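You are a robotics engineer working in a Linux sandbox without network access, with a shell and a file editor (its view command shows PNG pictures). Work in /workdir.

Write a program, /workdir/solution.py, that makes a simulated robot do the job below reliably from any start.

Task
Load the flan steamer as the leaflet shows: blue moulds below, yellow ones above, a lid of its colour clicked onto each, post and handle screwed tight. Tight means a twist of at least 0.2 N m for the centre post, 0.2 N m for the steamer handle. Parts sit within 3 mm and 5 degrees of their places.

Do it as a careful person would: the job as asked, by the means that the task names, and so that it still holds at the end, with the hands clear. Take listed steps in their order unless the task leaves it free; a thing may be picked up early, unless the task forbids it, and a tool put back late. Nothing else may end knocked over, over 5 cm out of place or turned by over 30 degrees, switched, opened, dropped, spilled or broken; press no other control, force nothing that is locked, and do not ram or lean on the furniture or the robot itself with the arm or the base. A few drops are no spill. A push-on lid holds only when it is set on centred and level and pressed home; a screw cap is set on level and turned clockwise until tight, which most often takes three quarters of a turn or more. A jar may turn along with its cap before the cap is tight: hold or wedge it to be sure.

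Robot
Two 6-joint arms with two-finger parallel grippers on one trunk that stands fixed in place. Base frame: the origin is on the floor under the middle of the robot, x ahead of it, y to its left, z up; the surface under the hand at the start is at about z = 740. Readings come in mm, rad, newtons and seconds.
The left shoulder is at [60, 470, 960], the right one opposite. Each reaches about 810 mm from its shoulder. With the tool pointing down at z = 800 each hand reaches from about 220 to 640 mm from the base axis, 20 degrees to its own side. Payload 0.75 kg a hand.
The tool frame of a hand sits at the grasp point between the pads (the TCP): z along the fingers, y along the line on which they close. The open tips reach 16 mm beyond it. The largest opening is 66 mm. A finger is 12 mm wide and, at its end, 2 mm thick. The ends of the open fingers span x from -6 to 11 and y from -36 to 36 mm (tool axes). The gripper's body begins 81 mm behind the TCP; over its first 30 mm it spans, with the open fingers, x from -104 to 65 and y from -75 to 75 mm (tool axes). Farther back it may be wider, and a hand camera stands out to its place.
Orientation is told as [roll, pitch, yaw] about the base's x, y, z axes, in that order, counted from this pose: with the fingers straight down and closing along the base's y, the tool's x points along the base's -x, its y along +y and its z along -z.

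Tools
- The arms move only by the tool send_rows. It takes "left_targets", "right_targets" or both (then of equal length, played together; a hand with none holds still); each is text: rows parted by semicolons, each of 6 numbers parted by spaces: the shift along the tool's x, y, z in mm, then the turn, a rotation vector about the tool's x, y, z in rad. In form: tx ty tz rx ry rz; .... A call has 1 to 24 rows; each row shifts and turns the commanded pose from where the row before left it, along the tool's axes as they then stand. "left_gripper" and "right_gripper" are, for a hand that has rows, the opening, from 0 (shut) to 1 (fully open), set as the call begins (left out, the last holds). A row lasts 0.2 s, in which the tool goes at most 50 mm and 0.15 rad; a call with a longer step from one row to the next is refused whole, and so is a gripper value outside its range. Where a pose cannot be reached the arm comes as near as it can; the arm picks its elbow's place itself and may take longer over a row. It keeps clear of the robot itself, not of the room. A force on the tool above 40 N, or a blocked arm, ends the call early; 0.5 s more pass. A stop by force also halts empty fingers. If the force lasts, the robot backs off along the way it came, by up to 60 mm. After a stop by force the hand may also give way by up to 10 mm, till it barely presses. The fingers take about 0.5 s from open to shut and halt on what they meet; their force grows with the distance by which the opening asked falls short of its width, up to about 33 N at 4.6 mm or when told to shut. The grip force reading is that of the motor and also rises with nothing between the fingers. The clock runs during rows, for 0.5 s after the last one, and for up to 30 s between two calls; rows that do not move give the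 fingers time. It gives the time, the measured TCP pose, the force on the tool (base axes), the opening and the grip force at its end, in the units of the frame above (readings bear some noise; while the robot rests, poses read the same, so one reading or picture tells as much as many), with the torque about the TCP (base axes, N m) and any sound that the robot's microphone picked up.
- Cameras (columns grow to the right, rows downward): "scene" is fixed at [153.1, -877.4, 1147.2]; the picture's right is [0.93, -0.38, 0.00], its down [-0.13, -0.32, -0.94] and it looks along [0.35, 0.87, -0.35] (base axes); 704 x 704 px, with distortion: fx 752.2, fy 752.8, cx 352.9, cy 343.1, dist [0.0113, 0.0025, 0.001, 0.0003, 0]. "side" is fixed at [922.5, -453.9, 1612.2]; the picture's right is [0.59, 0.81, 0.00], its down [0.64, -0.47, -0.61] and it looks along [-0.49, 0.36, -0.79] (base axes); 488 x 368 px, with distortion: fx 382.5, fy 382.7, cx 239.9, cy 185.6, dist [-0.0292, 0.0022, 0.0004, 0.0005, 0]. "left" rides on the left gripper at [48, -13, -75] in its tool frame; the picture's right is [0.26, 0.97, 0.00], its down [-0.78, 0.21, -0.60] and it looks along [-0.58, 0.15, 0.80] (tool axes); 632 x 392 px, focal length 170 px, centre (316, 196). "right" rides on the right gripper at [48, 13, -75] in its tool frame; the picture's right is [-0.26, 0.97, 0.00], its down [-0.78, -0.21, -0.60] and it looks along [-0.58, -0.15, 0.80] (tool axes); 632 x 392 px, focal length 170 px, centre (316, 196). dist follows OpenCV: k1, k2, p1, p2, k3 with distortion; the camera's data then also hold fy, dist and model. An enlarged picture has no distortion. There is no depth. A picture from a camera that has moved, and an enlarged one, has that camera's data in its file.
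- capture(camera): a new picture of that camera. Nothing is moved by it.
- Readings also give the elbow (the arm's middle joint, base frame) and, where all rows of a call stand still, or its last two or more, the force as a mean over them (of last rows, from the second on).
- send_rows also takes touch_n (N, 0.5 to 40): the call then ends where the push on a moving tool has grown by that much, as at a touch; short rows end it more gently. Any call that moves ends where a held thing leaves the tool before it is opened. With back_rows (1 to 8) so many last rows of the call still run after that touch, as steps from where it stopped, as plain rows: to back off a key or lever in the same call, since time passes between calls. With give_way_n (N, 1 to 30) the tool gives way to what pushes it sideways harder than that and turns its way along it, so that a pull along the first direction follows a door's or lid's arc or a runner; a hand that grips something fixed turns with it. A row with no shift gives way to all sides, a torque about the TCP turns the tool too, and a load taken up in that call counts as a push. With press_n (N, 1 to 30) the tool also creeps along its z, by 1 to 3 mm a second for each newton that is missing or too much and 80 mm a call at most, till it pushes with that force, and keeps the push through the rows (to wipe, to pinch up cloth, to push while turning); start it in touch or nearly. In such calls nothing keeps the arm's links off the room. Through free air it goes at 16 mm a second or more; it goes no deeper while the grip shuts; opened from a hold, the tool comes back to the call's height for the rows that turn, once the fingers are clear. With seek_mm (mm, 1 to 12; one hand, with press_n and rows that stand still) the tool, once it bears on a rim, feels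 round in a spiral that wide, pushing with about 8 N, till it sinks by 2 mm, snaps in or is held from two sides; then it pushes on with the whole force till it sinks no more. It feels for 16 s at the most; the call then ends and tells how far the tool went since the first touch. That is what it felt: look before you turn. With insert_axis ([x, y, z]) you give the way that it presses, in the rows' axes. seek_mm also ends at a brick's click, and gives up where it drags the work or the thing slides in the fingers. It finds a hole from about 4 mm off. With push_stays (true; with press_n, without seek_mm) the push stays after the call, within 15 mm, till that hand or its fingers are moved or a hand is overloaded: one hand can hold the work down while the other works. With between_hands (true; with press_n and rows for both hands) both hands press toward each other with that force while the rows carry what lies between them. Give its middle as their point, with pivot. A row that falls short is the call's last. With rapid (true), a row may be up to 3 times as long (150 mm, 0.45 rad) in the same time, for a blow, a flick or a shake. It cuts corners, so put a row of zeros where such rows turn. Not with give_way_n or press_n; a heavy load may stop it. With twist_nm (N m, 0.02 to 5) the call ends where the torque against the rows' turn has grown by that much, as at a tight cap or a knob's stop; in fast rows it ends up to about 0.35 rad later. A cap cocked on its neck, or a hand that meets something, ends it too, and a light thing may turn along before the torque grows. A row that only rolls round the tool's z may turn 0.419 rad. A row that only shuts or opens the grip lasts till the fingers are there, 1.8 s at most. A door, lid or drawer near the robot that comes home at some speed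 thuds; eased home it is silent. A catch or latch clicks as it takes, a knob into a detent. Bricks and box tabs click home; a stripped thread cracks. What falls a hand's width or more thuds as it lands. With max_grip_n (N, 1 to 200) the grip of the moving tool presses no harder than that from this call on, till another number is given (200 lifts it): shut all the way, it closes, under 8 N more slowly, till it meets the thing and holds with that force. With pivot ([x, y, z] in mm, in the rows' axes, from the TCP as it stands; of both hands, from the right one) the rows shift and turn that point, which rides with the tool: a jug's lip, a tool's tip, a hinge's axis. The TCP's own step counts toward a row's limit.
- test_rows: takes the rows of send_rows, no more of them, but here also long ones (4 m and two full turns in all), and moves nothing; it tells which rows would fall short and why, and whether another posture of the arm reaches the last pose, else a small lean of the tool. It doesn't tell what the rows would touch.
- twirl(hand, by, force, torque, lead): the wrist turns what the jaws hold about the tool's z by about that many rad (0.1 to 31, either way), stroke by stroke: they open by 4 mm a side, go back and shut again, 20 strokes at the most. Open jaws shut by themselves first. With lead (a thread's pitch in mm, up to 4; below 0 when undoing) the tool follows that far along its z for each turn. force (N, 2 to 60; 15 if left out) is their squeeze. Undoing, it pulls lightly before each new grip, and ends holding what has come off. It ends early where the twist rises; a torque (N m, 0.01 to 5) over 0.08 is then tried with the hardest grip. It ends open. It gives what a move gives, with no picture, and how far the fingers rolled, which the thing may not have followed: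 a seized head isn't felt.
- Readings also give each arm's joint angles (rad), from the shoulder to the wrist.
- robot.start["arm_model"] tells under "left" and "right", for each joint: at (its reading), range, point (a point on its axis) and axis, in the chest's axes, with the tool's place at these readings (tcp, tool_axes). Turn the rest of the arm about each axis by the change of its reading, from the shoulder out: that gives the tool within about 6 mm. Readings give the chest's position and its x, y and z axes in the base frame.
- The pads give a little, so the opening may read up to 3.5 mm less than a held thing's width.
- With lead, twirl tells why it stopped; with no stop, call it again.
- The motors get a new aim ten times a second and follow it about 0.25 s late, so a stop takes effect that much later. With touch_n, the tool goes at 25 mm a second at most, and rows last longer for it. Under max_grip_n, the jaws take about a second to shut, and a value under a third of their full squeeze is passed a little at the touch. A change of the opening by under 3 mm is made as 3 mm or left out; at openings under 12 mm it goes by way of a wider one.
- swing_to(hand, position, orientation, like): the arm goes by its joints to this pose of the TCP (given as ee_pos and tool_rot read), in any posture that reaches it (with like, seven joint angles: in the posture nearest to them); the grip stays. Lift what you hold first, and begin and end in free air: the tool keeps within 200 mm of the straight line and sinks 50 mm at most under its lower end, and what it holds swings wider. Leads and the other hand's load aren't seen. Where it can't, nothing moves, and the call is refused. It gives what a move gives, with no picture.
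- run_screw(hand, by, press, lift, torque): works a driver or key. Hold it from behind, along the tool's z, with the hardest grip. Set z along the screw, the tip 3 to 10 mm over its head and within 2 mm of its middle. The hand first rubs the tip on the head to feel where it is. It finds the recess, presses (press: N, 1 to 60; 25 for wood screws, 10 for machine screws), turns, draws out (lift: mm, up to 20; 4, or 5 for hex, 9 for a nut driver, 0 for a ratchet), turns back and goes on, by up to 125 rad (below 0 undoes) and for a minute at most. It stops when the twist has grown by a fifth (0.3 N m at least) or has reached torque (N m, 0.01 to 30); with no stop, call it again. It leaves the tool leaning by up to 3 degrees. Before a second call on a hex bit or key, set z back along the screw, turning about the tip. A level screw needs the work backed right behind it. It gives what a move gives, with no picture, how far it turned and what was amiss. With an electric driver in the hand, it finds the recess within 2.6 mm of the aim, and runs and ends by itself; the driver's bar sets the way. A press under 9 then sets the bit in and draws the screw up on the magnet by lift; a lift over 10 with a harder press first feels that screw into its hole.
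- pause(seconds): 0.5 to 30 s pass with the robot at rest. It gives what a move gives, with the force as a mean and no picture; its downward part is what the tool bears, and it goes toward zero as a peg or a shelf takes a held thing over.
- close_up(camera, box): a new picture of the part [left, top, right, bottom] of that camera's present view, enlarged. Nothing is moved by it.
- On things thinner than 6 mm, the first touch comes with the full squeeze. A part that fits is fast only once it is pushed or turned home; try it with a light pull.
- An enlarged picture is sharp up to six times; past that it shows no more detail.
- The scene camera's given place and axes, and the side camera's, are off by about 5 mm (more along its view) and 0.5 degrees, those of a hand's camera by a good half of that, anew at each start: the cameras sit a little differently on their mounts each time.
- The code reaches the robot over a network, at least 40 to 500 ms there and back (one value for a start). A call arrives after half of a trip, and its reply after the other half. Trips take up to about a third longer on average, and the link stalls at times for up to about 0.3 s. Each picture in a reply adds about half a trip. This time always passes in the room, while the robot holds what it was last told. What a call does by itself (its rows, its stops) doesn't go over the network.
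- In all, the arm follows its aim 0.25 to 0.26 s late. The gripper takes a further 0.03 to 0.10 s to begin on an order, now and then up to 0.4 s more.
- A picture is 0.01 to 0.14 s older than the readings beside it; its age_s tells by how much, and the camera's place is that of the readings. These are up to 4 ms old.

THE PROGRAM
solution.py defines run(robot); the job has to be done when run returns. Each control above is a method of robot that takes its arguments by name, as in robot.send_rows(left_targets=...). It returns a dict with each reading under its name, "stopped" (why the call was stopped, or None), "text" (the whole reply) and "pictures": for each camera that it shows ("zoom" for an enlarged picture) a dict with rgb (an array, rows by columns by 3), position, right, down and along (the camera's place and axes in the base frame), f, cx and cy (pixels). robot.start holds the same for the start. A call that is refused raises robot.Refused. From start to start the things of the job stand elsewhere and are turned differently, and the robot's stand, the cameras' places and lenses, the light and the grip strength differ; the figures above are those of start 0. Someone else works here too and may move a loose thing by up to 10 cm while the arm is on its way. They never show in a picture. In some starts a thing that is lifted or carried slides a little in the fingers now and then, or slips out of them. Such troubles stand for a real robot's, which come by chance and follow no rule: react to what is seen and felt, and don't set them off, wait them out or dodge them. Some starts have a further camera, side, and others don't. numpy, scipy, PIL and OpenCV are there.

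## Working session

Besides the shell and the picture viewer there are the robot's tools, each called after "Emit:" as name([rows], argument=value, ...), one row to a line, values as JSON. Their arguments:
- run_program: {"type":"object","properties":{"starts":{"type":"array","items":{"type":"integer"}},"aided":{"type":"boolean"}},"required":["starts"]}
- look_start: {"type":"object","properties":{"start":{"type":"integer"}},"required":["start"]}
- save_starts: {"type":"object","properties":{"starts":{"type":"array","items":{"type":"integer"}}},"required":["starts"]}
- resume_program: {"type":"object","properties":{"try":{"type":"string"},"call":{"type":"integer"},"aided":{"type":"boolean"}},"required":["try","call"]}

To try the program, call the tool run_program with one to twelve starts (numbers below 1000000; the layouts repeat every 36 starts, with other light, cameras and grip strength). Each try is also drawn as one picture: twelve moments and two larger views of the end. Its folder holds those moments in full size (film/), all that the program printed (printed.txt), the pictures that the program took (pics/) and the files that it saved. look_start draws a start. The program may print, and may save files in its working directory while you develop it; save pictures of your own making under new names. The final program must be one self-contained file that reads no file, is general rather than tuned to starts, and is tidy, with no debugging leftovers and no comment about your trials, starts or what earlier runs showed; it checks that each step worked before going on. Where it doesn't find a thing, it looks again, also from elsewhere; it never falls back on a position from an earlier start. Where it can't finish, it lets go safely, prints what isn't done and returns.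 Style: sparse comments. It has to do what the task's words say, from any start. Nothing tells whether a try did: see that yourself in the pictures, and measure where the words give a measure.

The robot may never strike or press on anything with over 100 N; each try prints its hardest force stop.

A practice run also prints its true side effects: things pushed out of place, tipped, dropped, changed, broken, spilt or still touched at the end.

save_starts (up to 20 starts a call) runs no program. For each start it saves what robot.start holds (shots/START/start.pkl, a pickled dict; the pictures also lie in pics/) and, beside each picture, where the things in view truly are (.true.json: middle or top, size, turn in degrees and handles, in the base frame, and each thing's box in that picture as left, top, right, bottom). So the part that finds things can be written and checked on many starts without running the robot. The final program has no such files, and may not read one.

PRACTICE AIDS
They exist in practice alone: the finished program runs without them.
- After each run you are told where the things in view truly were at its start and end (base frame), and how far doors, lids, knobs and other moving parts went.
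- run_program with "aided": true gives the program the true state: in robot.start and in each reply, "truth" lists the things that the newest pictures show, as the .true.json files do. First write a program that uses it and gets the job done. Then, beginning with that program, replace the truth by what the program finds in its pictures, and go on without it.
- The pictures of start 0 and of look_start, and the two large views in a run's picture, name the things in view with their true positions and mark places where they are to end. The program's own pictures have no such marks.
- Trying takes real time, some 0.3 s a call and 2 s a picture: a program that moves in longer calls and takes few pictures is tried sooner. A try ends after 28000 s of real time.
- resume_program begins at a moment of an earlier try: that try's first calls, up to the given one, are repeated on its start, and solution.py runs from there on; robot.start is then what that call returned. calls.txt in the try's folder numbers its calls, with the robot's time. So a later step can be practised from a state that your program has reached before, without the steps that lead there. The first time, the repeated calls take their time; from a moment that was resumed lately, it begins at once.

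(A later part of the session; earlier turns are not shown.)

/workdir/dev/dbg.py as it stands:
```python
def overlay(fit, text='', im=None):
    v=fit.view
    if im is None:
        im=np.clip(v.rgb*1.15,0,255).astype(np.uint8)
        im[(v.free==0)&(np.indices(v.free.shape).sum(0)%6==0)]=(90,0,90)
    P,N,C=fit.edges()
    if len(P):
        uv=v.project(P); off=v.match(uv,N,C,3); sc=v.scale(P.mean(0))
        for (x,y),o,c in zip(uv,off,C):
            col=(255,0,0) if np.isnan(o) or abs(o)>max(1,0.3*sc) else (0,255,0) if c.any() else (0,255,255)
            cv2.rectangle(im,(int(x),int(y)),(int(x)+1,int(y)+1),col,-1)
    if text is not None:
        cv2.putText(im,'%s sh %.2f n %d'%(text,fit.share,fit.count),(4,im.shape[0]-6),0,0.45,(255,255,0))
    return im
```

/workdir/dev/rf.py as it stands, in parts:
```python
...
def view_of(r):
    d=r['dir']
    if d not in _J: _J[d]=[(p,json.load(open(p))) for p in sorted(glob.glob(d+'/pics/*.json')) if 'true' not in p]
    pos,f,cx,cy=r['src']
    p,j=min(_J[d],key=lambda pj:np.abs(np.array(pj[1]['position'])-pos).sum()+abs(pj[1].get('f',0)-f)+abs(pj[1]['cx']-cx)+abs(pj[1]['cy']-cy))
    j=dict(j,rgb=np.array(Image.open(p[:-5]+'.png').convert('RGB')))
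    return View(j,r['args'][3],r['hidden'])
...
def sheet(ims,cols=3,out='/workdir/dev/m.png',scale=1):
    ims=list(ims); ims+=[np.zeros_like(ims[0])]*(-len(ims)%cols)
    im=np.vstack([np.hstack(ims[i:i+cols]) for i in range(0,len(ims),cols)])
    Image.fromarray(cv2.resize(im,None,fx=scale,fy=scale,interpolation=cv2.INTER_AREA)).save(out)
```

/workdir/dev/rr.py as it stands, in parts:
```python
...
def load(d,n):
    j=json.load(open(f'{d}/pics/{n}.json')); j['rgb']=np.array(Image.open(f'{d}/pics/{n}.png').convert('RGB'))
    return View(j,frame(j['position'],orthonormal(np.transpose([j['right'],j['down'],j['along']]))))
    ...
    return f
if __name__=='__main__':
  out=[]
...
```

Emit:
run_program(starts=[2,10,12,13,15,16,18,19], aided=true)

```text
start 2: the program ran to its end; ended at 448 s after 279 calls; force stops 0; side effects: none; picture: runs/025_start2/film.png
truly, at the start (base frame, mm): steamer pan middle [440.0, 80.0, 764.0], turned -90.0 degrees; flan rack middle [533.0, 325.0, 750.0], turned -74.0 degrees; flan mould middle [312.0, 240.0, 762.0], turned -87.0 degrees; flan mould middle [347.0, -200.0, 762.0], turned -56.0 degrees; flan mould middle [332.0, 604.0, 762.0], turned 165.0 degrees; flan rack middle [540.0, -144.0, 750.0], turned -5.0 degrees; flan mould middle [324.0, -104.0, 762.0], turned -117.0 degrees; flan mould middle [362.0, 359.0, 762.0], turned -67.0 degrees; flan mould middle [399.0, -289.0, 762.0], turned 97.0 degrees; flan lid middle [302.0, -398.0, 752.0], turned 108.0 degrees; flan lid middle [448.0, 557.0, 752.0], turned 78.0 degrees; flan lid middle [747.0, -294.0, 752.0], turned -40.0 degrees; centre post middle [594.0, 104.0, 803.0], turned -81.0 degrees; flan lid middle [302.0, 482.0, 752.0], turned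 -95.0 degrees; flan lid middle [500.0, -344.0, 752.0], turned -121.0 degrees; flan lid middle [572.0, 547.0, 752.0], turned -150.0 degrees
truly, at the end (base frame, mm): steamer pan middle [440.0, 80.0, 764.0], turned -90.0 degrees; flan rack middle [533.0, 325.0, 750.0], turned -74.0 degrees; flan mould middle [312.0, 240.0, 762.0], turned -86.0 degrees; flan mould middle [424.0, 47.0, 776.0], turned -61.0 degrees; flan mould middle [390.0, 276.0, 762.0], turned 125.0 degrees; flan rack middle [540.0, -144.0, 750.0], turned -5.0 degrees; flan mould middle [324.0, -104.0, 762.0], turned -117.0 degrees; flan mould middle [362.0, 359.0, 762.0], turned -67.0 degrees; flan mould middle [375.0, 70.0, 771.0], turned 107.0 degrees; flan lid middle [320.0, -158.0, 754.0], turned -139.0 degrees; flan lid middle [448.0, 557.0, 752.0], turned 78.0 degrees; flan lid middle [325.0, 232.0, 795.0], turned -18.0 degrees; centre post middle [512.0, 87.0, 766.0], turned -73.0 degrees; flan lid middle [302.0, 482.0, 752.0], turned -95.0 degrees; flan lid middle [500.0, -344.0, 752.0], turned -121.0 degrees; flan lid middle [562.0, 328.0, 768.0], turned -171.0 degrees

start 10: the program ran to its end; ended at 309 s after 238 calls; force stops 0; side effects: none; picture: runs/025_start10/film.png
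truly, at the start (base frame, mm): steamer pan middle [440.0, 180.0, 764.0], turned -90.0 degrees; flan rack middle [483.0, 426.0, 750.0], turned -96.0 degrees; flan mould middle [297.0, 309.0, 762.0], turned -71.0 degrees; flan mould middle [309.0, -57.0, 762.0], turned -93.0 degrees; flan mould middle [505.0, 618.0, 762.0], turned 120.0 degrees; flan rack middle [531.0, -68.0, 750.0], turned -9.0 degrees; flan mould middle [301.0, 63.0, 762.0], turned -179.0 degrees; flan mould middle [302.0, 400.0, 762.0], turned -13.0 degrees; flan mould middle [347.0, -198.0, 762.0], turned 98.0 degrees; flan lid middle [412.0, -299.0, 752.0], turned 74.0 degrees; flan lid middle [323.0, 534.0, 752.0], turned 57.0 degrees; flan lid middle [529.0, -304.0, 752.0], turned -32.0 degrees; centre post middle [600.0, 219.0, 803.0], turned -76.0 degrees; flan lid middle [311.0, 653.0, 752.0], turned 83.0 degrees; flan lid middle [700.0, -207.0, 752.0], turned -45.0 degrees; flan lid middle [707.0, 575.0, 752.0], turned 82.0 degrees
truly, at the end (base frame, mm): steamer pan middle [440.0, 180.0, 764.0], turned -90.0 degrees; flan rack middle [484.0, 425.0, 750.0], turned -96.0 degrees; flan mould middle [297.0, 309.0, 762.0], turned -71.0 degrees; flan mould middle [309.0, -57.0, 762.0], turned -93.0 degrees; flan mould middle [543.0, 419.0, 771.0], turned 89.0 degrees; flan rack middle [531.0, -68.0, 750.0], turned -9.0 degrees; flan mould middle [301.0, 63.0, 762.0], turned -179.0 degrees; flan mould middle [302.0, 400.0, 762.0], turned -13.0 degrees; flan mould middle [418.0, -5.0, 762.0], turned 106.0 degrees; flan lid middle [355.0, 11.0, 752.0], turned 127.0 degrees; flan lid middle [323.0, 534.0, 752.0], turned 57.0 degrees; flan lid middle [374.0, 158.0, 775.0], turned 64.0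 degrees; centre post middle [389.0, 164.0, 760.0], turned -155.0 degrees; flan lid middle [374.0, 373.0, 752.0], turned 42.0 degrees; flan lid middle [700.0, -207.0, 752.0], turned -45.0 degrees; flan lid middle [707.0, 575.0, 752.0], turned 82.0 degrees

start 12: the program ran to its end; ended at 463 s after 281 calls; force stops 0; side effects: none; picture: runs/025_start12/film.png
truly, at the start (base frame, mm): steamer pan middle [440.0, 80.0, 764.0], turned -90.0 degrees; flan rack middle [581.0, 307.0, 750.0], turned 92.0 degrees; flan mould middle [339.0, 330.0, 762.0], turned 2.0 degrees; flan mould middle [324.0, -166.0, 762.0], turned -118.0 degrees; flan mould middle [433.0, 273.0, 762.0], turned 124.0 degrees; flan rack middle [647.0, -141.0, 750.0], turned 1.0 degrees; flan mould middle [454.0, -132.0, 762.0], turned 151.0 degrees; flan mould middle [347.0, 421.0, 762.0], turned 103.0 degrees; flan mould middle [330.0, -286.0, 762.0], turned -99.0 degrees; flan lid middle [436.0, -293.0, 752.0], turned 136.0 degrees; flan lid middle [456.0, 475.0, 752.0], turned -167.0 degrees; flan lid middle [614.0, -283.0, 752.0], turned -67.0 degrees; centre post middle [614.0, 114.0, 803.0], turned -86.0 degrees; flan lid middle [475.0, 573.0, 752.0], turned 116.0 degrees; flan lid middle [518.0, -418.0, 752.0], turned 57.0 degrees; flan lid middle [625.0, 501.0, 752.0], turned 67.0 degrees
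truly, at the end (base frame, mm): steamer pan middle [440.0, 80.0, 764.0], turned -90.0 degrees; flan rack middle [581.0, 307.0, 750.0], turned 92.0 degrees; flan mould middle [399.0, 227.0, 762.0], turned -6.0 degrees; flan mould middle [480.0, 45.0, 771.0], turned -144.0 degrees; flan mould middle [436.0, 278.0, 762.0], turned 125.0 degrees; flan rack middle [647.0, -141.0, 750.0], turned 1.0 degrees; flan mould middle [454.0, -132.0, 762.0], turned 151.0 degrees; flan mould middle [347.0, 421.0, 762.0], turned 103.0 degrees; flan mould middle [380.0, -161.0, 765.0], turned -133.0 degrees; flan lid middle [436.0, -293.0, 752.0], turned 136.0 degrees; flan lid middle [484.0, 246.0, 752.0], turned -166.0 degrees; flan lid middle [532.0, -122.0, 762.0], turned -37.0 degrees; centre post middle [563.0, -78.0, 755.0], turned 137.0 degrees; flan lid middle [475.0, 573.0, 752.0], turned 116.0 degrees; flan lid middle [555.0, 19.0, 752.0], turned 49.0 degrees; flan lid middle [625.0, 501.0, 752.0], turned 67.0 degrees

start 13: the program ran to its end; ended at 358 s after 261 calls; force stops 0; side effects: none; picture: runs/025_start13/film.png
truly, at the start (base frame, mm): steamer pan middle [440.0, 80.0, 764.0], turned -90.0 degrees; flan rack middle [495.0, 319.0, 750.0], turned -65.0 degrees; flan mould middle [311.0, 236.0, 762.0], turned -97.0 degrees; flan mould middle [447.0, -380.0, 762.0], turned 76.0 degrees; flan mould middle [501.0, 596.0, 762.0], turned 159.0 degrees; flan rack middle [588.0, -193.0, 750.0], turned -89.0 degrees; flan mould middle [348.0, -162.0, 762.0], turned 15.0 degrees; flan mould middle [406.0, 585.0, 762.0], turned 177.0 degrees; flan mould middle [306.0, -262.0, 762.0], turned -82.0 degrees; flan lid middle [349.0, -347.0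, 752.0], turned -171.0 degrees; flan lid middle [503.0, 487.0, 752.0], turned -75.0 degrees; flan lid middle [675.0, -391.0, 752.0], turned 115.0 degrees; centre post middle [642.0, 139.0, 803.0], turned -98.0 degrees; flan lid middle [748.0, 470.0, 752.0], turned 172.0 degrees; flan lid middle [442.0, -169.0, 752.0], turned -110.0 degrees; flan lid middle [740.0, 321.0, 752.0], turned -149.0 degrees
truly, at the end (base frame, mm): steamer pan middle [440.0, 80.0, 764.0], turned -90.0 degrees; flan rack middle [495.0, 319.0, 750.0], turned -65.0 degrees; flan mould middle [311.0, 236.0, 762.0], turned -97.0 degrees; flan mould middle [552.0, -145.0, 772.0], turned 71.0 degrees; flan mould middle [474.0, 441.0, 762.0], turned 137.0 degrees; flan rack middle [588.0, -193.0, 750.0], turned -89.0 degrees; flan mould middle [348.0, -162.0, 762.0], turned 15.0 degrees; flan mould middle [337.0, 14.0, 762.0], turned 107.0 degrees; flan mould middle [306.0, -262.0, 762.0], turned -82.0 degrees; flan lid middle [349.0, -347.0, 752.0], turned -171.0 degrees; flan lid middle [477.0, 195.0, 767.0], turned -134.0 degrees; flan lid middle [376.0, -66.0, 752.0], turned 174.0 degrees; centre post middle [462.0, 29.0, 760.0], turned 102.0 degrees; flan lid middle [407.0, 147.0, 772.0], turned 136.0 degrees; flan lid middle [442.0, -169.0, 752.0], turned -110.0 degrees; flan lid middle [740.0, 321.0, 752.0], turned -149.0 degrees

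start 15: the program ran to its end; ended at 364 s after 280 calls; force stops 0; side effects: none; picture: runs/025_start15/film.png
truly, at the start (base frame, mm): steamer pan middle [440.0, 80.0, 764.0], turned -90.0 degrees; flan rack middle [489.0, 362.0, 750.0], turned -79.0 degrees; flan mould middle [295.0, 217.0, 762.0], turned -92.0 degrees; flan mould middle [317.0, -203.0, 762.0], turned 60.0 degrees; flan mould middle [324.0, 406.0, 762.0], turned -23.0 degrees; flan rack middle [501.0, -157.0, 750.0], turned -3.0 degrees; flan mould middle [296.0, -45.0, 762.0], turned -82.0 degrees; flan mould middle [321.0, 300.0, 762.0], turned -3.0 degrees; flan mould middle [307.0, -304.0, 762.0], turned 4.0 degrees; flan lid middle [671.0, -232.0, 752.0], turned -161.0 degrees; flan lid middle [698.0, 359.0, 752.0], turned 174.0 degrees; flan lid middle [646.0, -335.0, 752.0], turned 119.0 degrees; centre post middle [607.0, 91.0, 803.0], turned -103.0 degrees; flan lid middle [409.0, 530.0, 752.0], turned 32.0 degrees; flan lid middle [487.0, -400.0, 752.0], turned 100.0 degrees; flan lid middle [665.0, 526.0, 752.0], turned -89.0 degrees
truly, at the end (base frame, mm): steamer pan middle [440.0, 80.0, 764.0], turned -90.0 degrees; flan rack middle [489.0, 362.0, 750.0], turned -79.0 degrees; flan mould middle [295.0, 217.0, 762.0], turned -92.0 degrees; flan mould middle [468.0, -8.0, 786.0], turned 89.0 degrees; flan mould middle [376.0, 287.0, 765.0], turned 37.0 degrees; flan rack middle [501.0, -157.0, 750.0], turned -3.0 degrees; flan mould middle [296.0, -45.0, 762.0], turned -82.0 degrees; flan mould middle [318.0, 303.0, 762.0], turned -5.0 degrees; flan mould middle [402.0, -59.0, 765.0], turned -132.0 degrees; flan lid middle [584.0, -132.0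, 755.0], turned -146.0 degrees; flan lid middle [698.0, 359.0, 752.0], turned 174.0 degrees; flan lid middle [489.0, -114.0, 761.0], turned 147.0 degrees; centre post middle [573.0, 186.0, 789.0], turned -93.0 degrees; flan lid middle [409.0, 530.0, 752.0], turned 32.0 degrees; flan lid middle [487.0, -400.0, 752.0], turned 100.0 degrees; flan lid middle [563.0, 305.0, 754.0], turned -113.0 degrees

start 16: the program ran to its end; ended at 328 s after 272 calls; force stops 0; side effects: none; picture: runs/025_start16/film.png
truly, at the start (base frame, mm): steamer pan middle [440.0, 80.0, 764.0], turned -90.0 degrees; flan rack middle [518.0, 318.0, 750.0], turned -3.0 degrees; flan mould middle [376.0, 246.0, 762.0], turned -96.0 degrees; flan mould middle [360.0, -172.0, 762.0], turned 36.0 degrees; flan mould middle [354.0, 408.0, 762.0], turned -66.0 degrees; flan rack middle [580.0, -135.0, 750.0], turned 92.0 degrees; flan mould middle [357.0, -82.0, 762.0], turned -104.0 degrees; flan mould middle [297.0, 278.0, 762.0], turned -81.0 degrees; flan mould middle [388.0, -290.0, 762.0], turned 137.0 degrees; flan lid middle [350.0, -385.0, 752.0], turned 84.0 degrees; flan lid middle [472.0, 508.0, 752.0], turned 115.0 degrees; flan lid middle [556.0, -298.0, 752.0], turned 80.0 degrees; centre post middle [595.0, 98.0, 803.0], turned -76.0 degrees; flan lid middle [364.0, 566.0, 752.0], turned 137.0 degrees; flan lid middle [478.0, -398.0, 752.0], turned 25.0 degrees; flan lid middle [603.0, 468.0, 752.0], turned -169.0 degrees
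truly, at the end (base frame, mm): steamer pan middle [440.0, 80.0, 764.0], turned -90.0 degrees; flan rack middle [518.0, 318.0, 750.0], turned -3.0 degrees; flan mould middle [385.0, 232.0, 762.0], turned -140.0 degrees; flan mould middle [352.0, -163.0, 762.0], turned 40.0 degrees; flan mould middle [481.0, 118.0, 771.0], turned -166.0 degrees; flan rack middle [580.0, -135.0, 750.0], turned 92.0 degrees; flan mould middle [357.0, -82.0, 762.0], turned -104.0 degrees; flan mould middle [297.0, 278.0, 762.0], turned -81.0 degrees; flan mould middle [411.0, -216.0, 765.0], turned 160.0 degrees; flan lid middle [441.0, -249.0, 754.0], turned 13.0 degrees; flan lid middle [354.0, 207.0, 773.0], turned 95.0 degrees; flan lid middle [556.0, -298.0, 752.0], turned 80.0 degrees; centre post middle [496.0, 53.0, 765.0], turned -55.0 degrees; flan lid middle [353.0, -23.0, 752.0], turned 63.0 degrees; flan lid middle [478.0, -398.0, 752.0], turned 25.0 degrees; flan lid middle [603.0, 468.0, 752.0], turned -169.0 degrees

start 18: the program ran to its end; ended at 297 s after 264 calls; force stops 0; side effects: none; picture: runs/025_start18/film.png
truly, at the start (base frame, mm): steamer pan middle [440.0, 80.0, 764.0], turned -90.0 degrees; flan rack middle [467.0, 293.0, 750.0], turned 89.0 degrees; flan mould middle [288.0, 236.0, 762.0], turned -94.0 degrees; flan mould middle [661.0, -226.0, 762.0], turned -15.0 degrees; flan mould middle [297.0, 434.0, 762.0], turned 171.0 degrees; flan rack middle [486.0, -168.0, 750.0], turned 5.0 degrees; flan mould middle [351.0, -91.0, 762.0], turned -87.0 degrees; flan mould middle [323.0, 315.0, 762.0], turned -85.0 degrees; flan mould middle [330.0, -320.0, 762.0], turned 26.0 degrees; flan lid middle [307.0, -413.0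, 752.0], turned 74.0 degrees; flan lid middle [493.0, 489.0, 752.0], turned 12.0 degrees; flan lid middle [521.0, -391.0, 752.0], turned 164.0 degrees; centre post middle [591.0, 139.0, 803.0], turned -94.0 degrees; flan lid middle [367.0, 554.0, 752.0], turned -171.0 degrees; flan lid middle [332.0, -202.0, 752.0], turned -95.0 degrees; flan lid middle [704.0, 366.0, 752.0], turned 81.0 degrees
truly, at the end (base frame, mm): steamer pan middle [440.0, 80.0, 764.0], turned -90.0 degrees; flan rack middle [467.0, 293.0, 750.0], turned 89.0 degrees; flan mould middle [288.0, 236.0, 762.0], turned -94.0 degrees; flan mould middle [480.0, -120.0, 770.0], turned 3.0 degrees; flan mould middle [439.0, 248.0, 765.0], turned 151.0 degrees; flan rack middle [486.0, -168.0, 750.0], turned 5.0 degrees; flan mould middle [364.0, -87.0, 762.0], turned -90.0 degrees; flan mould middle [323.0, 315.0, 762.0], turned -85.0 degrees; flan mould middle [308.0, -101.0, 762.0], turned 46.0 degrees; flan lid middle [383.0, -171.0, 759.0], turned 94.0 degrees; flan lid middle [493.0, 489.0, 752.0], turned 12.0 degrees; flan lid middle [521.0, -391.0, 752.0], turned 164.0 degrees; centre post middle [441.0, 149.0, 795.0], turned -104.0 degrees; flan lid middle [385.0, 373.0, 752.0], turned 162.0 degrees; flan lid middle [332.0, -202.0, 752.0], turned -95.0 degrees; flan lid middle [704.0, 366.0, 752.0], turned 81.0 degrees

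start 19: the program ran to its end; ended at 282 s after 231 calls; force stops 0; side effects: flan coffee lid0 on the floor; picture: runs/025_start19/film.png
truly, at the start (base frame, mm): steamer pan middle [440.0, 130.0, 764.0], turned -90.0 degrees; flan rack middle [520.0, 373.0, 750.0], turned -71.0 degrees; flan mould middle [316.0, 292.0, 762.0], turned -105.0 degrees; flan mould middle [347.0, -112.0, 762.0], turned -73.0 degrees; flan mould middle [329.0, 627.0, 762.0], turned 141.0 degrees; flan rack middle [569.0, -113.0, 750.0], turned -98.0 degrees; flan mould middle [303.0, 82.0, 762.0], turned -89.0 degrees; flan mould middle [370.0, 384.0, 762.0], turned -92.0 degrees; flan mould middle [370.0, -249.0, 762.0], turned 123.0 degrees; flan lid middle [325.0, -354.0, 752.0], turned 102.0 degrees; flan lid middle [484.0, 554.0, 752.0], turned -88.0 degrees; flan lid middle [625.0, -302.0, 752.0], turned -28.0 degrees; centre post middle [591.0, 167.0, 803.0], turned -75.0 degrees; flan lid middle [358.0, 478.0, 752.0], turned -11.0 degrees; flan lid middle [507.0, -304.0, 752.0], turned 92.0 degrees; flan lid middle [697.0, 459.0, 752.0], turned -151.0 degrees
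truly, at the end (base frame, mm): steamer pan middle [440.0, 130.0, 764.0], turned -90.0 degrees; flan rack middle [520.0, 373.0, 750.0], turned -71.0 degrees; flan mould middle [316.0, 292.0, 762.0], turned -105.0 degrees; flan mould middle [347.0, -112.0, 762.0], turned -73.0 degrees; flan mould middle [283.0, 510.0, 765.0], turned 76.0 degrees; flan rack middle [569.0, -113.0, 750.0], turned -98.0 degrees; flan mould middle [303.0, 82.0, 762.0], turned -89.0 degrees; flan mould middle [370.0, 384.0, 762.0], turned -92.0 degrees; flan mould middle [387.0, 17.0, 762.0], turned 138.0 degrees; flan lid middle [-152.0, -239.0, 12.0], turned 174.0 degrees; flan lid middle [484.0, 554.0, 752.0], turned -88.0 degrees; flan lid middle [608.0, -115.0, 767.0], turned -40.0 degrees; centre post middle [589.0, 169.0, 803.0], turned -76.0 degrees; flan lid middle [358.0, 478.0, 752.0], turned -11.0 degrees; flan lid middle [409.0, 81.0, 767.0], turned 109.0 degrees; flan lid middle [697.0, 459.0, 752.0], turned -151.0 degrees
```

```bash
cd /workdir/runs; for d in 025*; do echo == $d; grep "^DROP\|^LANDED\|^FOUND\|^ERR\|TROUBLE" $d/log.txt | grep -v slipped | tr '\n' ' ' | sed 's/DROP/\nDROP/g; s/LANDED [a-z ]*//g' | cut -c1-220; echo; done
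```

```text
== 025_start10

DROP post [395.8  99.9 792.2] [339.7  69.9 789.5] [([406.0, 110.0, 795.0], 0, -100.0)] FOUND False 
DROP handle [595.2 144.9 793. ] [564.6 184.1 778. ] [] FOUND True 
DROP blue lid [372.9 156.9 800.4] [362.3 188.2 777.3] [([374.0, 158.0, 775.0], 37, 64.0)] FOUND False 
DROP blue mould [498.7 413.7 795.3] 
DROP yellow lid [369.6 365.7 801.2] [380.7 304.2 752.5] [([374.0, 373.0, 752.0], 0, 42.0)] FOUND False 
DROP yellow mould [416.7 -11.7 823.9] 
DROP blue lid [344.    1.6 793.3] [332.7  64.8 798.2] [([355.0, 11.0, 752.0], 0, 127.0)] FOUND True TROUBLE a yellow mould has been moved 

== 025_start12

DROP post [526.4  21.  793.2] [487.6 -26.8 789.6] [([521.0, -5.0, 754.0], 84, 118.0)] FOUND False 
DROP handle [572.9  71.5 834.3] [573.7  69.5 778. ] [] FOUND False 
DROP blue lid [441.5 223.  802.8] [435.8 158.2 776.8] [([458.0, 241.0, 773.0], 63, -177.0)] FOUND True 
DROP blue mould [501.1  11.7 795.5] [548.4  56.  762.6] [([480.0, 45.0, 771.0], 81, -144.0)] FOUND False 
DROP yellow lid [534.7  28.3 798.6] [540.9  59.1 776.4] [([555.0, 19.0, 752.0], 0, 49.0)] FOUND True 
DROP yellow mould [ 335.8 -102.2  793.7] [345.4 -43.2 762.6] [([380.0, -161.0, 765.0], 81, -133.0)] FOUND False 
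DROP blue lid [ 519.6 -117.2  794.7] [494.8 -64.5 752.5] [([532.0, -122.0, 762.0], 20, -37.0)] FOUND True 
DROP blue mould [407.  240.  809.3] [445.  190.5 786.7] [([399.0, 227.0, 762.0], 0, -6.0)] FOUND False 

== 025_start13

DROP post [521.4  49.  795.3] [483.1   2.8 814. ] [([462.0, 29.0, 760.0], 84, 102.0)] FOUND False 
DROP handle [567.   27.3 793.2] [531.9 -20.8 778.1] [] FOUND True 
DROP blue lid [393.2 -35.5 804.9] [378.8  -9.9 777. ] [([376.0, -66.0, 752.0], 0, 174.0)] FOUND True 
DROP blue mould [489.7 425.5 792.6] [488.3 365.1 774.7] [([474.0, 441.0, 762.0], 0, 137.0)] FOUND True 
DROP yellow lid [409.1 162.  797.7] [378.5 109.  776.9] [([407.0, 147.0, 772.0], 29, 136.0)] FOUND True 
DROP yellow mould [355.7  26.2 798.4] [350.7 -38.  762.6] [([337.0, 14.0, 762.0], 0, 107.0)] FOUND True 
DROP blue lid [485.  202.5 795. ] [481.5 141.6 777.2] [([477.0, 195.0, 767.0], 31, -134.0)] FOUND True 
DROP blue mould [ 517.1 -127.4  791.5] [529.2 -81.6 762.7] [([552.0, -145.0, 772.0], 95, 71.0)] FOUND True 

== 025_start15
TROUBLE the post can't be set down as it is held 
DROP handle [467.7 187.  795.3] [433.5 240.6 778. ] [] FOUND True 
DROP blue lid [ 475.9 -117.9  794.7] [443.8 -62.1 776.5] [([487.0, -115.0, 761.0], 10, 147.0)] FOUND True 
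DROP blue mould [355.8 223.9 796.8] [368.2 162.2 783.8] [([295.0, 217.0, 762.0], 0, -92.0)] FOUND False 
DROP yellow lid [564.8 293.7 793.4] [554.3 230.7 752.6] [([563.0, 305.0, 754.0], 4, -113.0)] FOUND True 
DROP yellow mould [ 447.  -134.7  793.1] [ 477.1 -100.8  781.1] [([402.0, -56.0, 765.0], 81, -123.0)] FOUND True 
DROP blue lid [ 572.8 -137.9  792. ] [555.6 -76.6 753. ] [([584.0, -132.0, 755.0], 4, -146.0)] FOUND True 
DROP blue mould [454.9 -15.  797.2] [486.6  21.9 786.8] [([468.0, -8.0, 786.0], 0, 89.0)] FOUND True 

== 025_start16

DROP post [579.6  71.2 794.9] [556.8  12.2 789.6] [([499.0, 55.0, 765.0], 105, -86.0)] FOUND True TROUBLE the right hand can't reach [613.  27. 823.] 
DROP blue lid [ 387.5 -200.7  801.5] [ 394.4 -138.7  800.5] [([441.0, -249.0, 754.0], 146, 13.0)] FOUND True 
DROP blue mould [392.3 299.8 795.9] [413.1 243.5 771.1] [([385.0, 232.0, 762.0], 0, -139.0)] FOUND True 
DROP yellow lid [362.4 -18.9 801.1] [364.2 -51.1 797.4] [([353.0, -23.0, 752.0], 0, 63.0)] FOUND True 
DROP yellow mould [ 395.8 -196.6  800.2] [ 393.1 -132.6  767.9] [([352.0, -163.0, 762.0], 0, 40.0)] FOUND True 
DROP blue lid [352.7 199.3 802.3] [331.  142.6 775.3] [([354.0, 207.0, 773.0], 67, 95.0)] FOUND True 
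DROP blue mould [502.6  64.  797.6] [524.6  16.5 786.3] [([481.0, 118.0, 771.0], 81, -166.0)] FOUND False 

== 025_start18

DROP post [449.9 147.5 793.5] [391.2 150.6 813.8] [([441.0, 149.0, 795.0], 0, -104.0)] FOUND False 
DROP handle [649.4  80.5 838.3] [650.8  81.1 778.1] [] FOUND True TROUBLE the blue lid is not where it was [ 328.9 -407.4  748.9] [([388.0, -392.0, 752.0], 0, 71.0)] FOUND True 
DROP blue mould [444.  249.9 797.1] [478.5 204.7 786.6] [([439.0, 248.0, 765.0], 0, 151.0)] FOUND False 
DROP yellow lid [392.7 380.7 800.9] [396.1 320.2 763.4] [([385.0, 373.0, 752.0], 0, 162.0)] FOUND True 
DROP yellow mould [ 320.8 -101.2  798.3] [309.5 -38.6 762.6] [([308.0, -101.0, 762.0], 0, 46.0)] FOUND True 
DROP blue lid [ 400.  -170.   798.2] [ 396.9 -105.6  798. ] [([383.0, -171.0, 759.0], 6, 94.0)] FOUND True 
DROP blue mould [ 502.8 -128.1  795.8] [459.3 -84.6 770.6] [([480.0, -120.0, 770.0], 15, 3.0)] FOUND True 

== 025_start19
[598.  172.5 803.5] [([589.0, 168.0, 803.0], 0, -76.0)] FOUND False 
DROP handle [594.   85.  792.8] [552.2  59.  778. ] [] FOUND False 
DROP blue lid [287.8 -94.9 802.9] [279.5 -31.7 752.8] [([507.0, -304.0, 752.0], 0, 92.0)] FOUND False 
DROP blue mould [352.9 484.8 794.9] [361.2 424.2 807.8] [([370.0, 384.0, 762.0], 0, -92.0)] FOUND True 
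DROP yellow lid [397.8  78.4 792.8] [385.3 124.2 777. ] [([405.0, 70.0, 770.0], 24, 106.0)] FOUND True 
DROP yellow mould [382.2  25.3 795. ] [387.1  72.3 788.8] [([387.0, 17.0, 762.0], 0, 138.0)] FOUND True 
DROP blue lid [599.1 -96.3 793.8] [600.3 -64.6 760.7] [([608.0, -115.0, 767.0], 12, -40.0)] FOUND True ERR TypeError('cannot unpack non-iterable NoneType object') 

== 025_start2

DROP post [568.8  91.  790.1] [521.5  56.5 813.5] [([523.0, 86.0, 770.0], 114, -86.0)] FOUND False 
DROP handle [540.8 125.2 794.1] [504.5 173.7 778.1] [] FOUND False 
DROP blue lid [ 329.8 -172.2  799.6] [ 333.5 -111.9  798. ] [([328.0, -162.0, 773.0], 59, 168.0)] FOUND True 
DROP blue mould [433.3 302.5 800.2] [453.5 240.4 762.6] [([390.0, 276.0, 762.0], 0, 125.0)] FOUND False 
DROP yellow lid [558.  328.9 794.8] [553.5 266.9 763.5] [([562.0, 328.0, 768.0], 14, -171.0)] FOUND True 
DROP yellow mould [353.5  74.2 805.1] [351.6 106.1 786.6] [([349.0, 72.0, 786.0], 0, 158.0)] FOUND True 
DROP blue lid [357.6 221.  930.3] [358.9 220.4 752.8] [([325.0, 232.0, 795.0], 13, -18.0)] FOUND True 
DROP blue mould [384.9  74.4 821.6] [388.7 108.5 834.8] [([375.0, 70.0, 771.0], 81, 107.0)] FOUND False 
```

```bash
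cd /workdir/dev; cat > g3.py <<'E'
exec(open('rf.py').read())
def drops():
    for d in sorted(glob.glob('/workdir/runs/025_*')):
        for k,e in enumerate(pickle.load(open(d+'/drops.pkl','rb'))):
            e['id']='%s.%d'%(d.split('start')[1],k)
            for v in e['views']: v['dir']=d.split('/')[-1]
            yield e
if __name__=='__main__':
    ims=[]
    for e in drops():
        if sys.argv[1] in e['kind'] or sys.argv[1]=='screw' and e['kind'] in('post','handle'):
            if len(e['views'])<2: continue
            v=view_of(e['views'][1]); im=np.clip(v.rgb*1.15,0,255).astype(np.uint8)
            cv2.putText(im,e['id']+' '+e['kind'],(4,385),0,0.7,(255,255,0),2); ims.append(im)
    sheet(ims,4,scale=0.75)
E
python g3.py screw
```

```text
Traceback (most recent call last):
  File "/workdir/dev/g3.py", line 13, in <module>
    v=view_of(e['views'][1]); im=np.clip(v.rgb*1.15,0,255).astype(np.uint8)
  File "<string>", line 20, in view_of
ValueError: min() iterable argument is empty
```

View /workdir/dev/m.png

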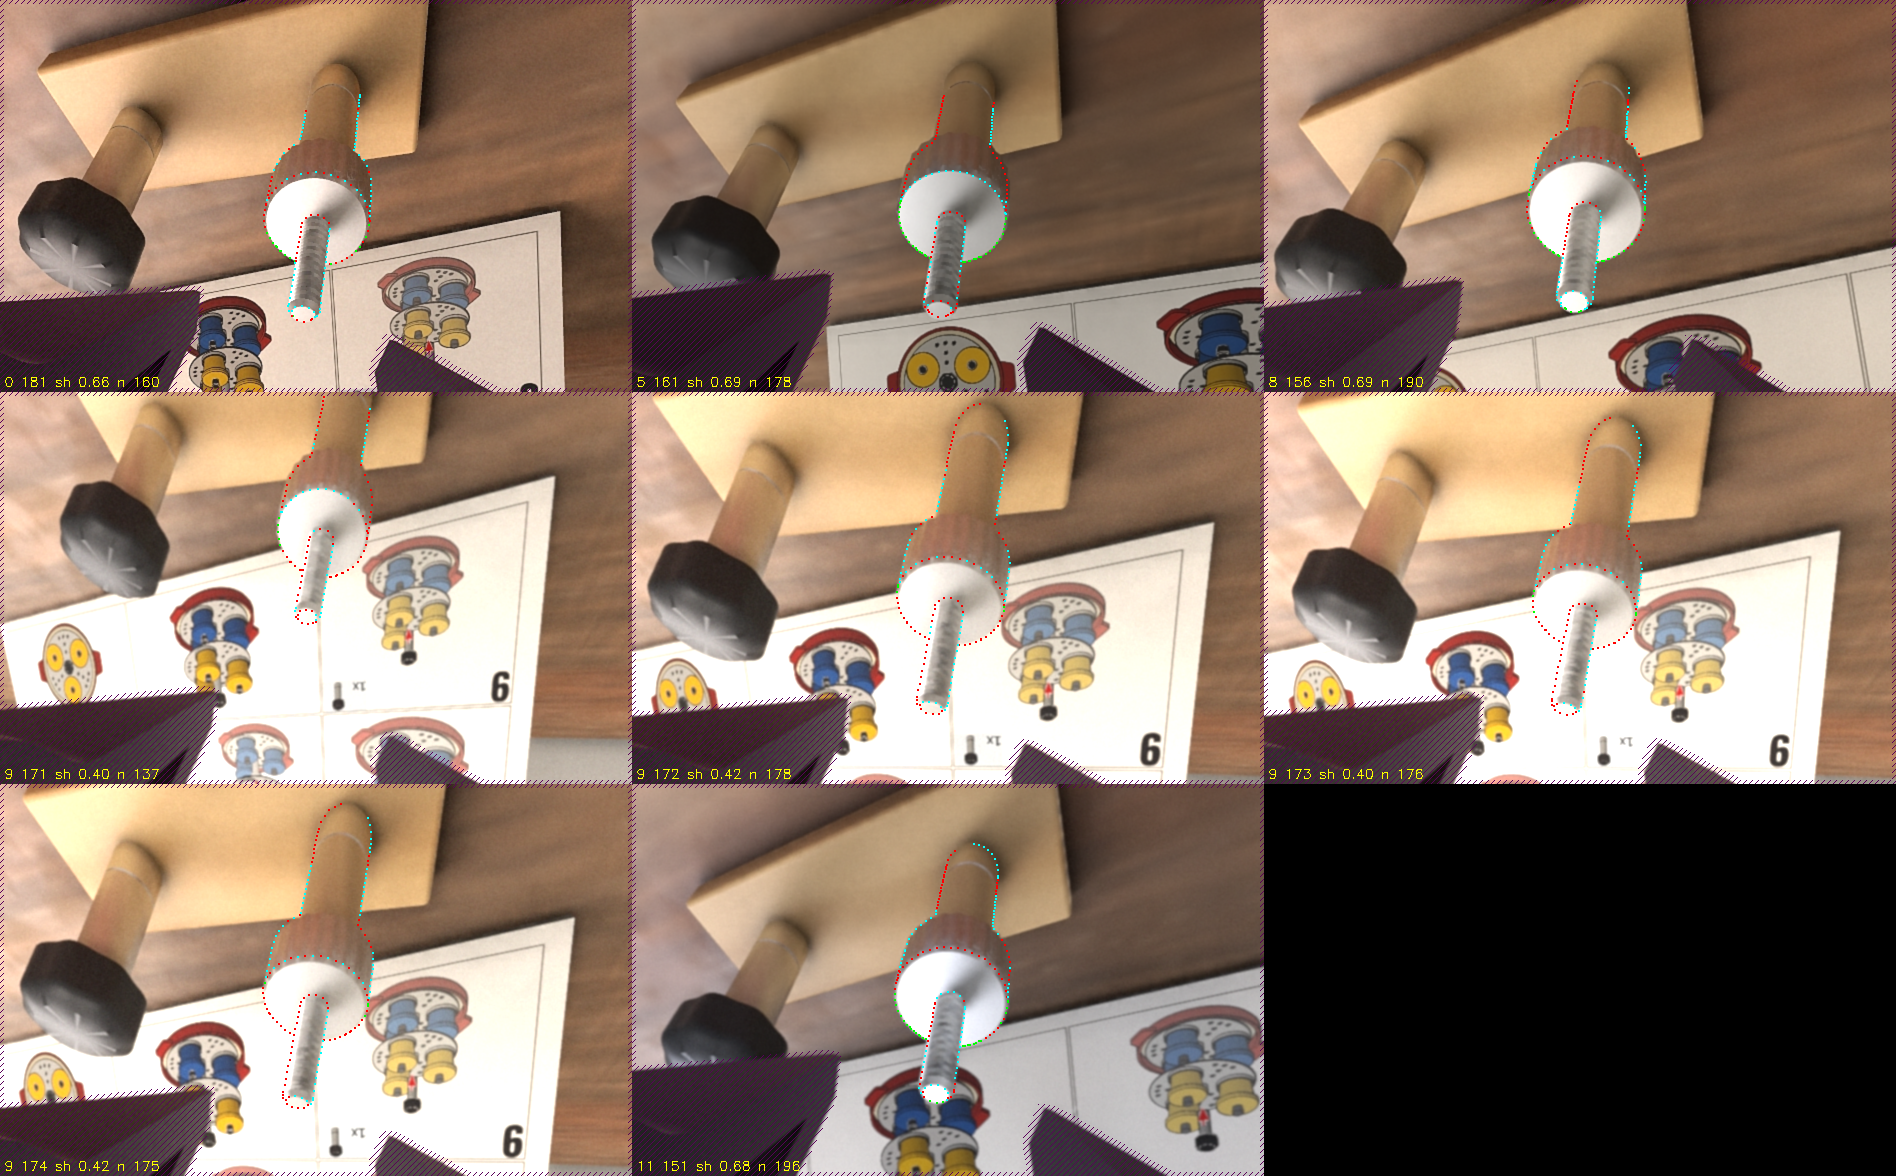

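```bash
cd /workdir/runs; for d in 025*; do echo $d $(ls $d/pics | wc -l) $(ls $d | wc -l); done; ls 025_start10/pics | head; df -h /workdir | tail -1; du -sh /workdir/runs; ls -la 025_start10 | grep -v jpg
```

```text
025_start10 240 72
025_start12 292 83
025_start13 258 64
025_start15 288 83
025_start16 304 94
025_start18 276 74
025_start19 230 58
025_start2 276 73
000_left.json
000_left.png
000_right.json
000_right.png
000_scene.json
000_scene.png
000_side.json
000_side.png
006_left.json
006_left.png
/dev/vda        252G  4.7G   77G   6% /
3.2G	/workdir/runs
total 4764
drwxr-xr-x  4 agent agent    4096 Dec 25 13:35 .
drwxr-xr-x 55 agent agent    4096 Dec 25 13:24 ..
-rw-r--r--  1 agent agent    4857 Jan  1  1970 calls.txt
-rw-r--r--  1 agent agent   50338 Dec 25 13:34 drops.pkl
drwxr-xr-x  2 agent agent    4096 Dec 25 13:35 film
-rw-r--r--  1 agent agent 1220979 Jan  1  1970 film.png
-rw-r--r--  1 agent agent  167302 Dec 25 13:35 fits.pkl
-rw-r--r--  1 agent agent   16491 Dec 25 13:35 log.txt
drwxr-xr-x  2 agent agent   12288 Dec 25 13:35 pics
-rw-r--r--  1 agent agent       0 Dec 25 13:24 printed.txt
-rw-r--r--  1 agent agent   67852 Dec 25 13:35 records.pkl
-rw-r--r--  1 agent agent  100942 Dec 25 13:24 solution.py
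-rw-r--r--  1 agent agent   17691 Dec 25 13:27 state80.pkl
```

```bash
cd /workdir/dev; sed -i "s#v\['dir'\]=d.split('/')\[-1\]#v['dir']=d#" g3.py; python g3.py screw && cp m.png m1.png; python g3.py mould && cp m.png m2.png
```

```text
(no output)
```

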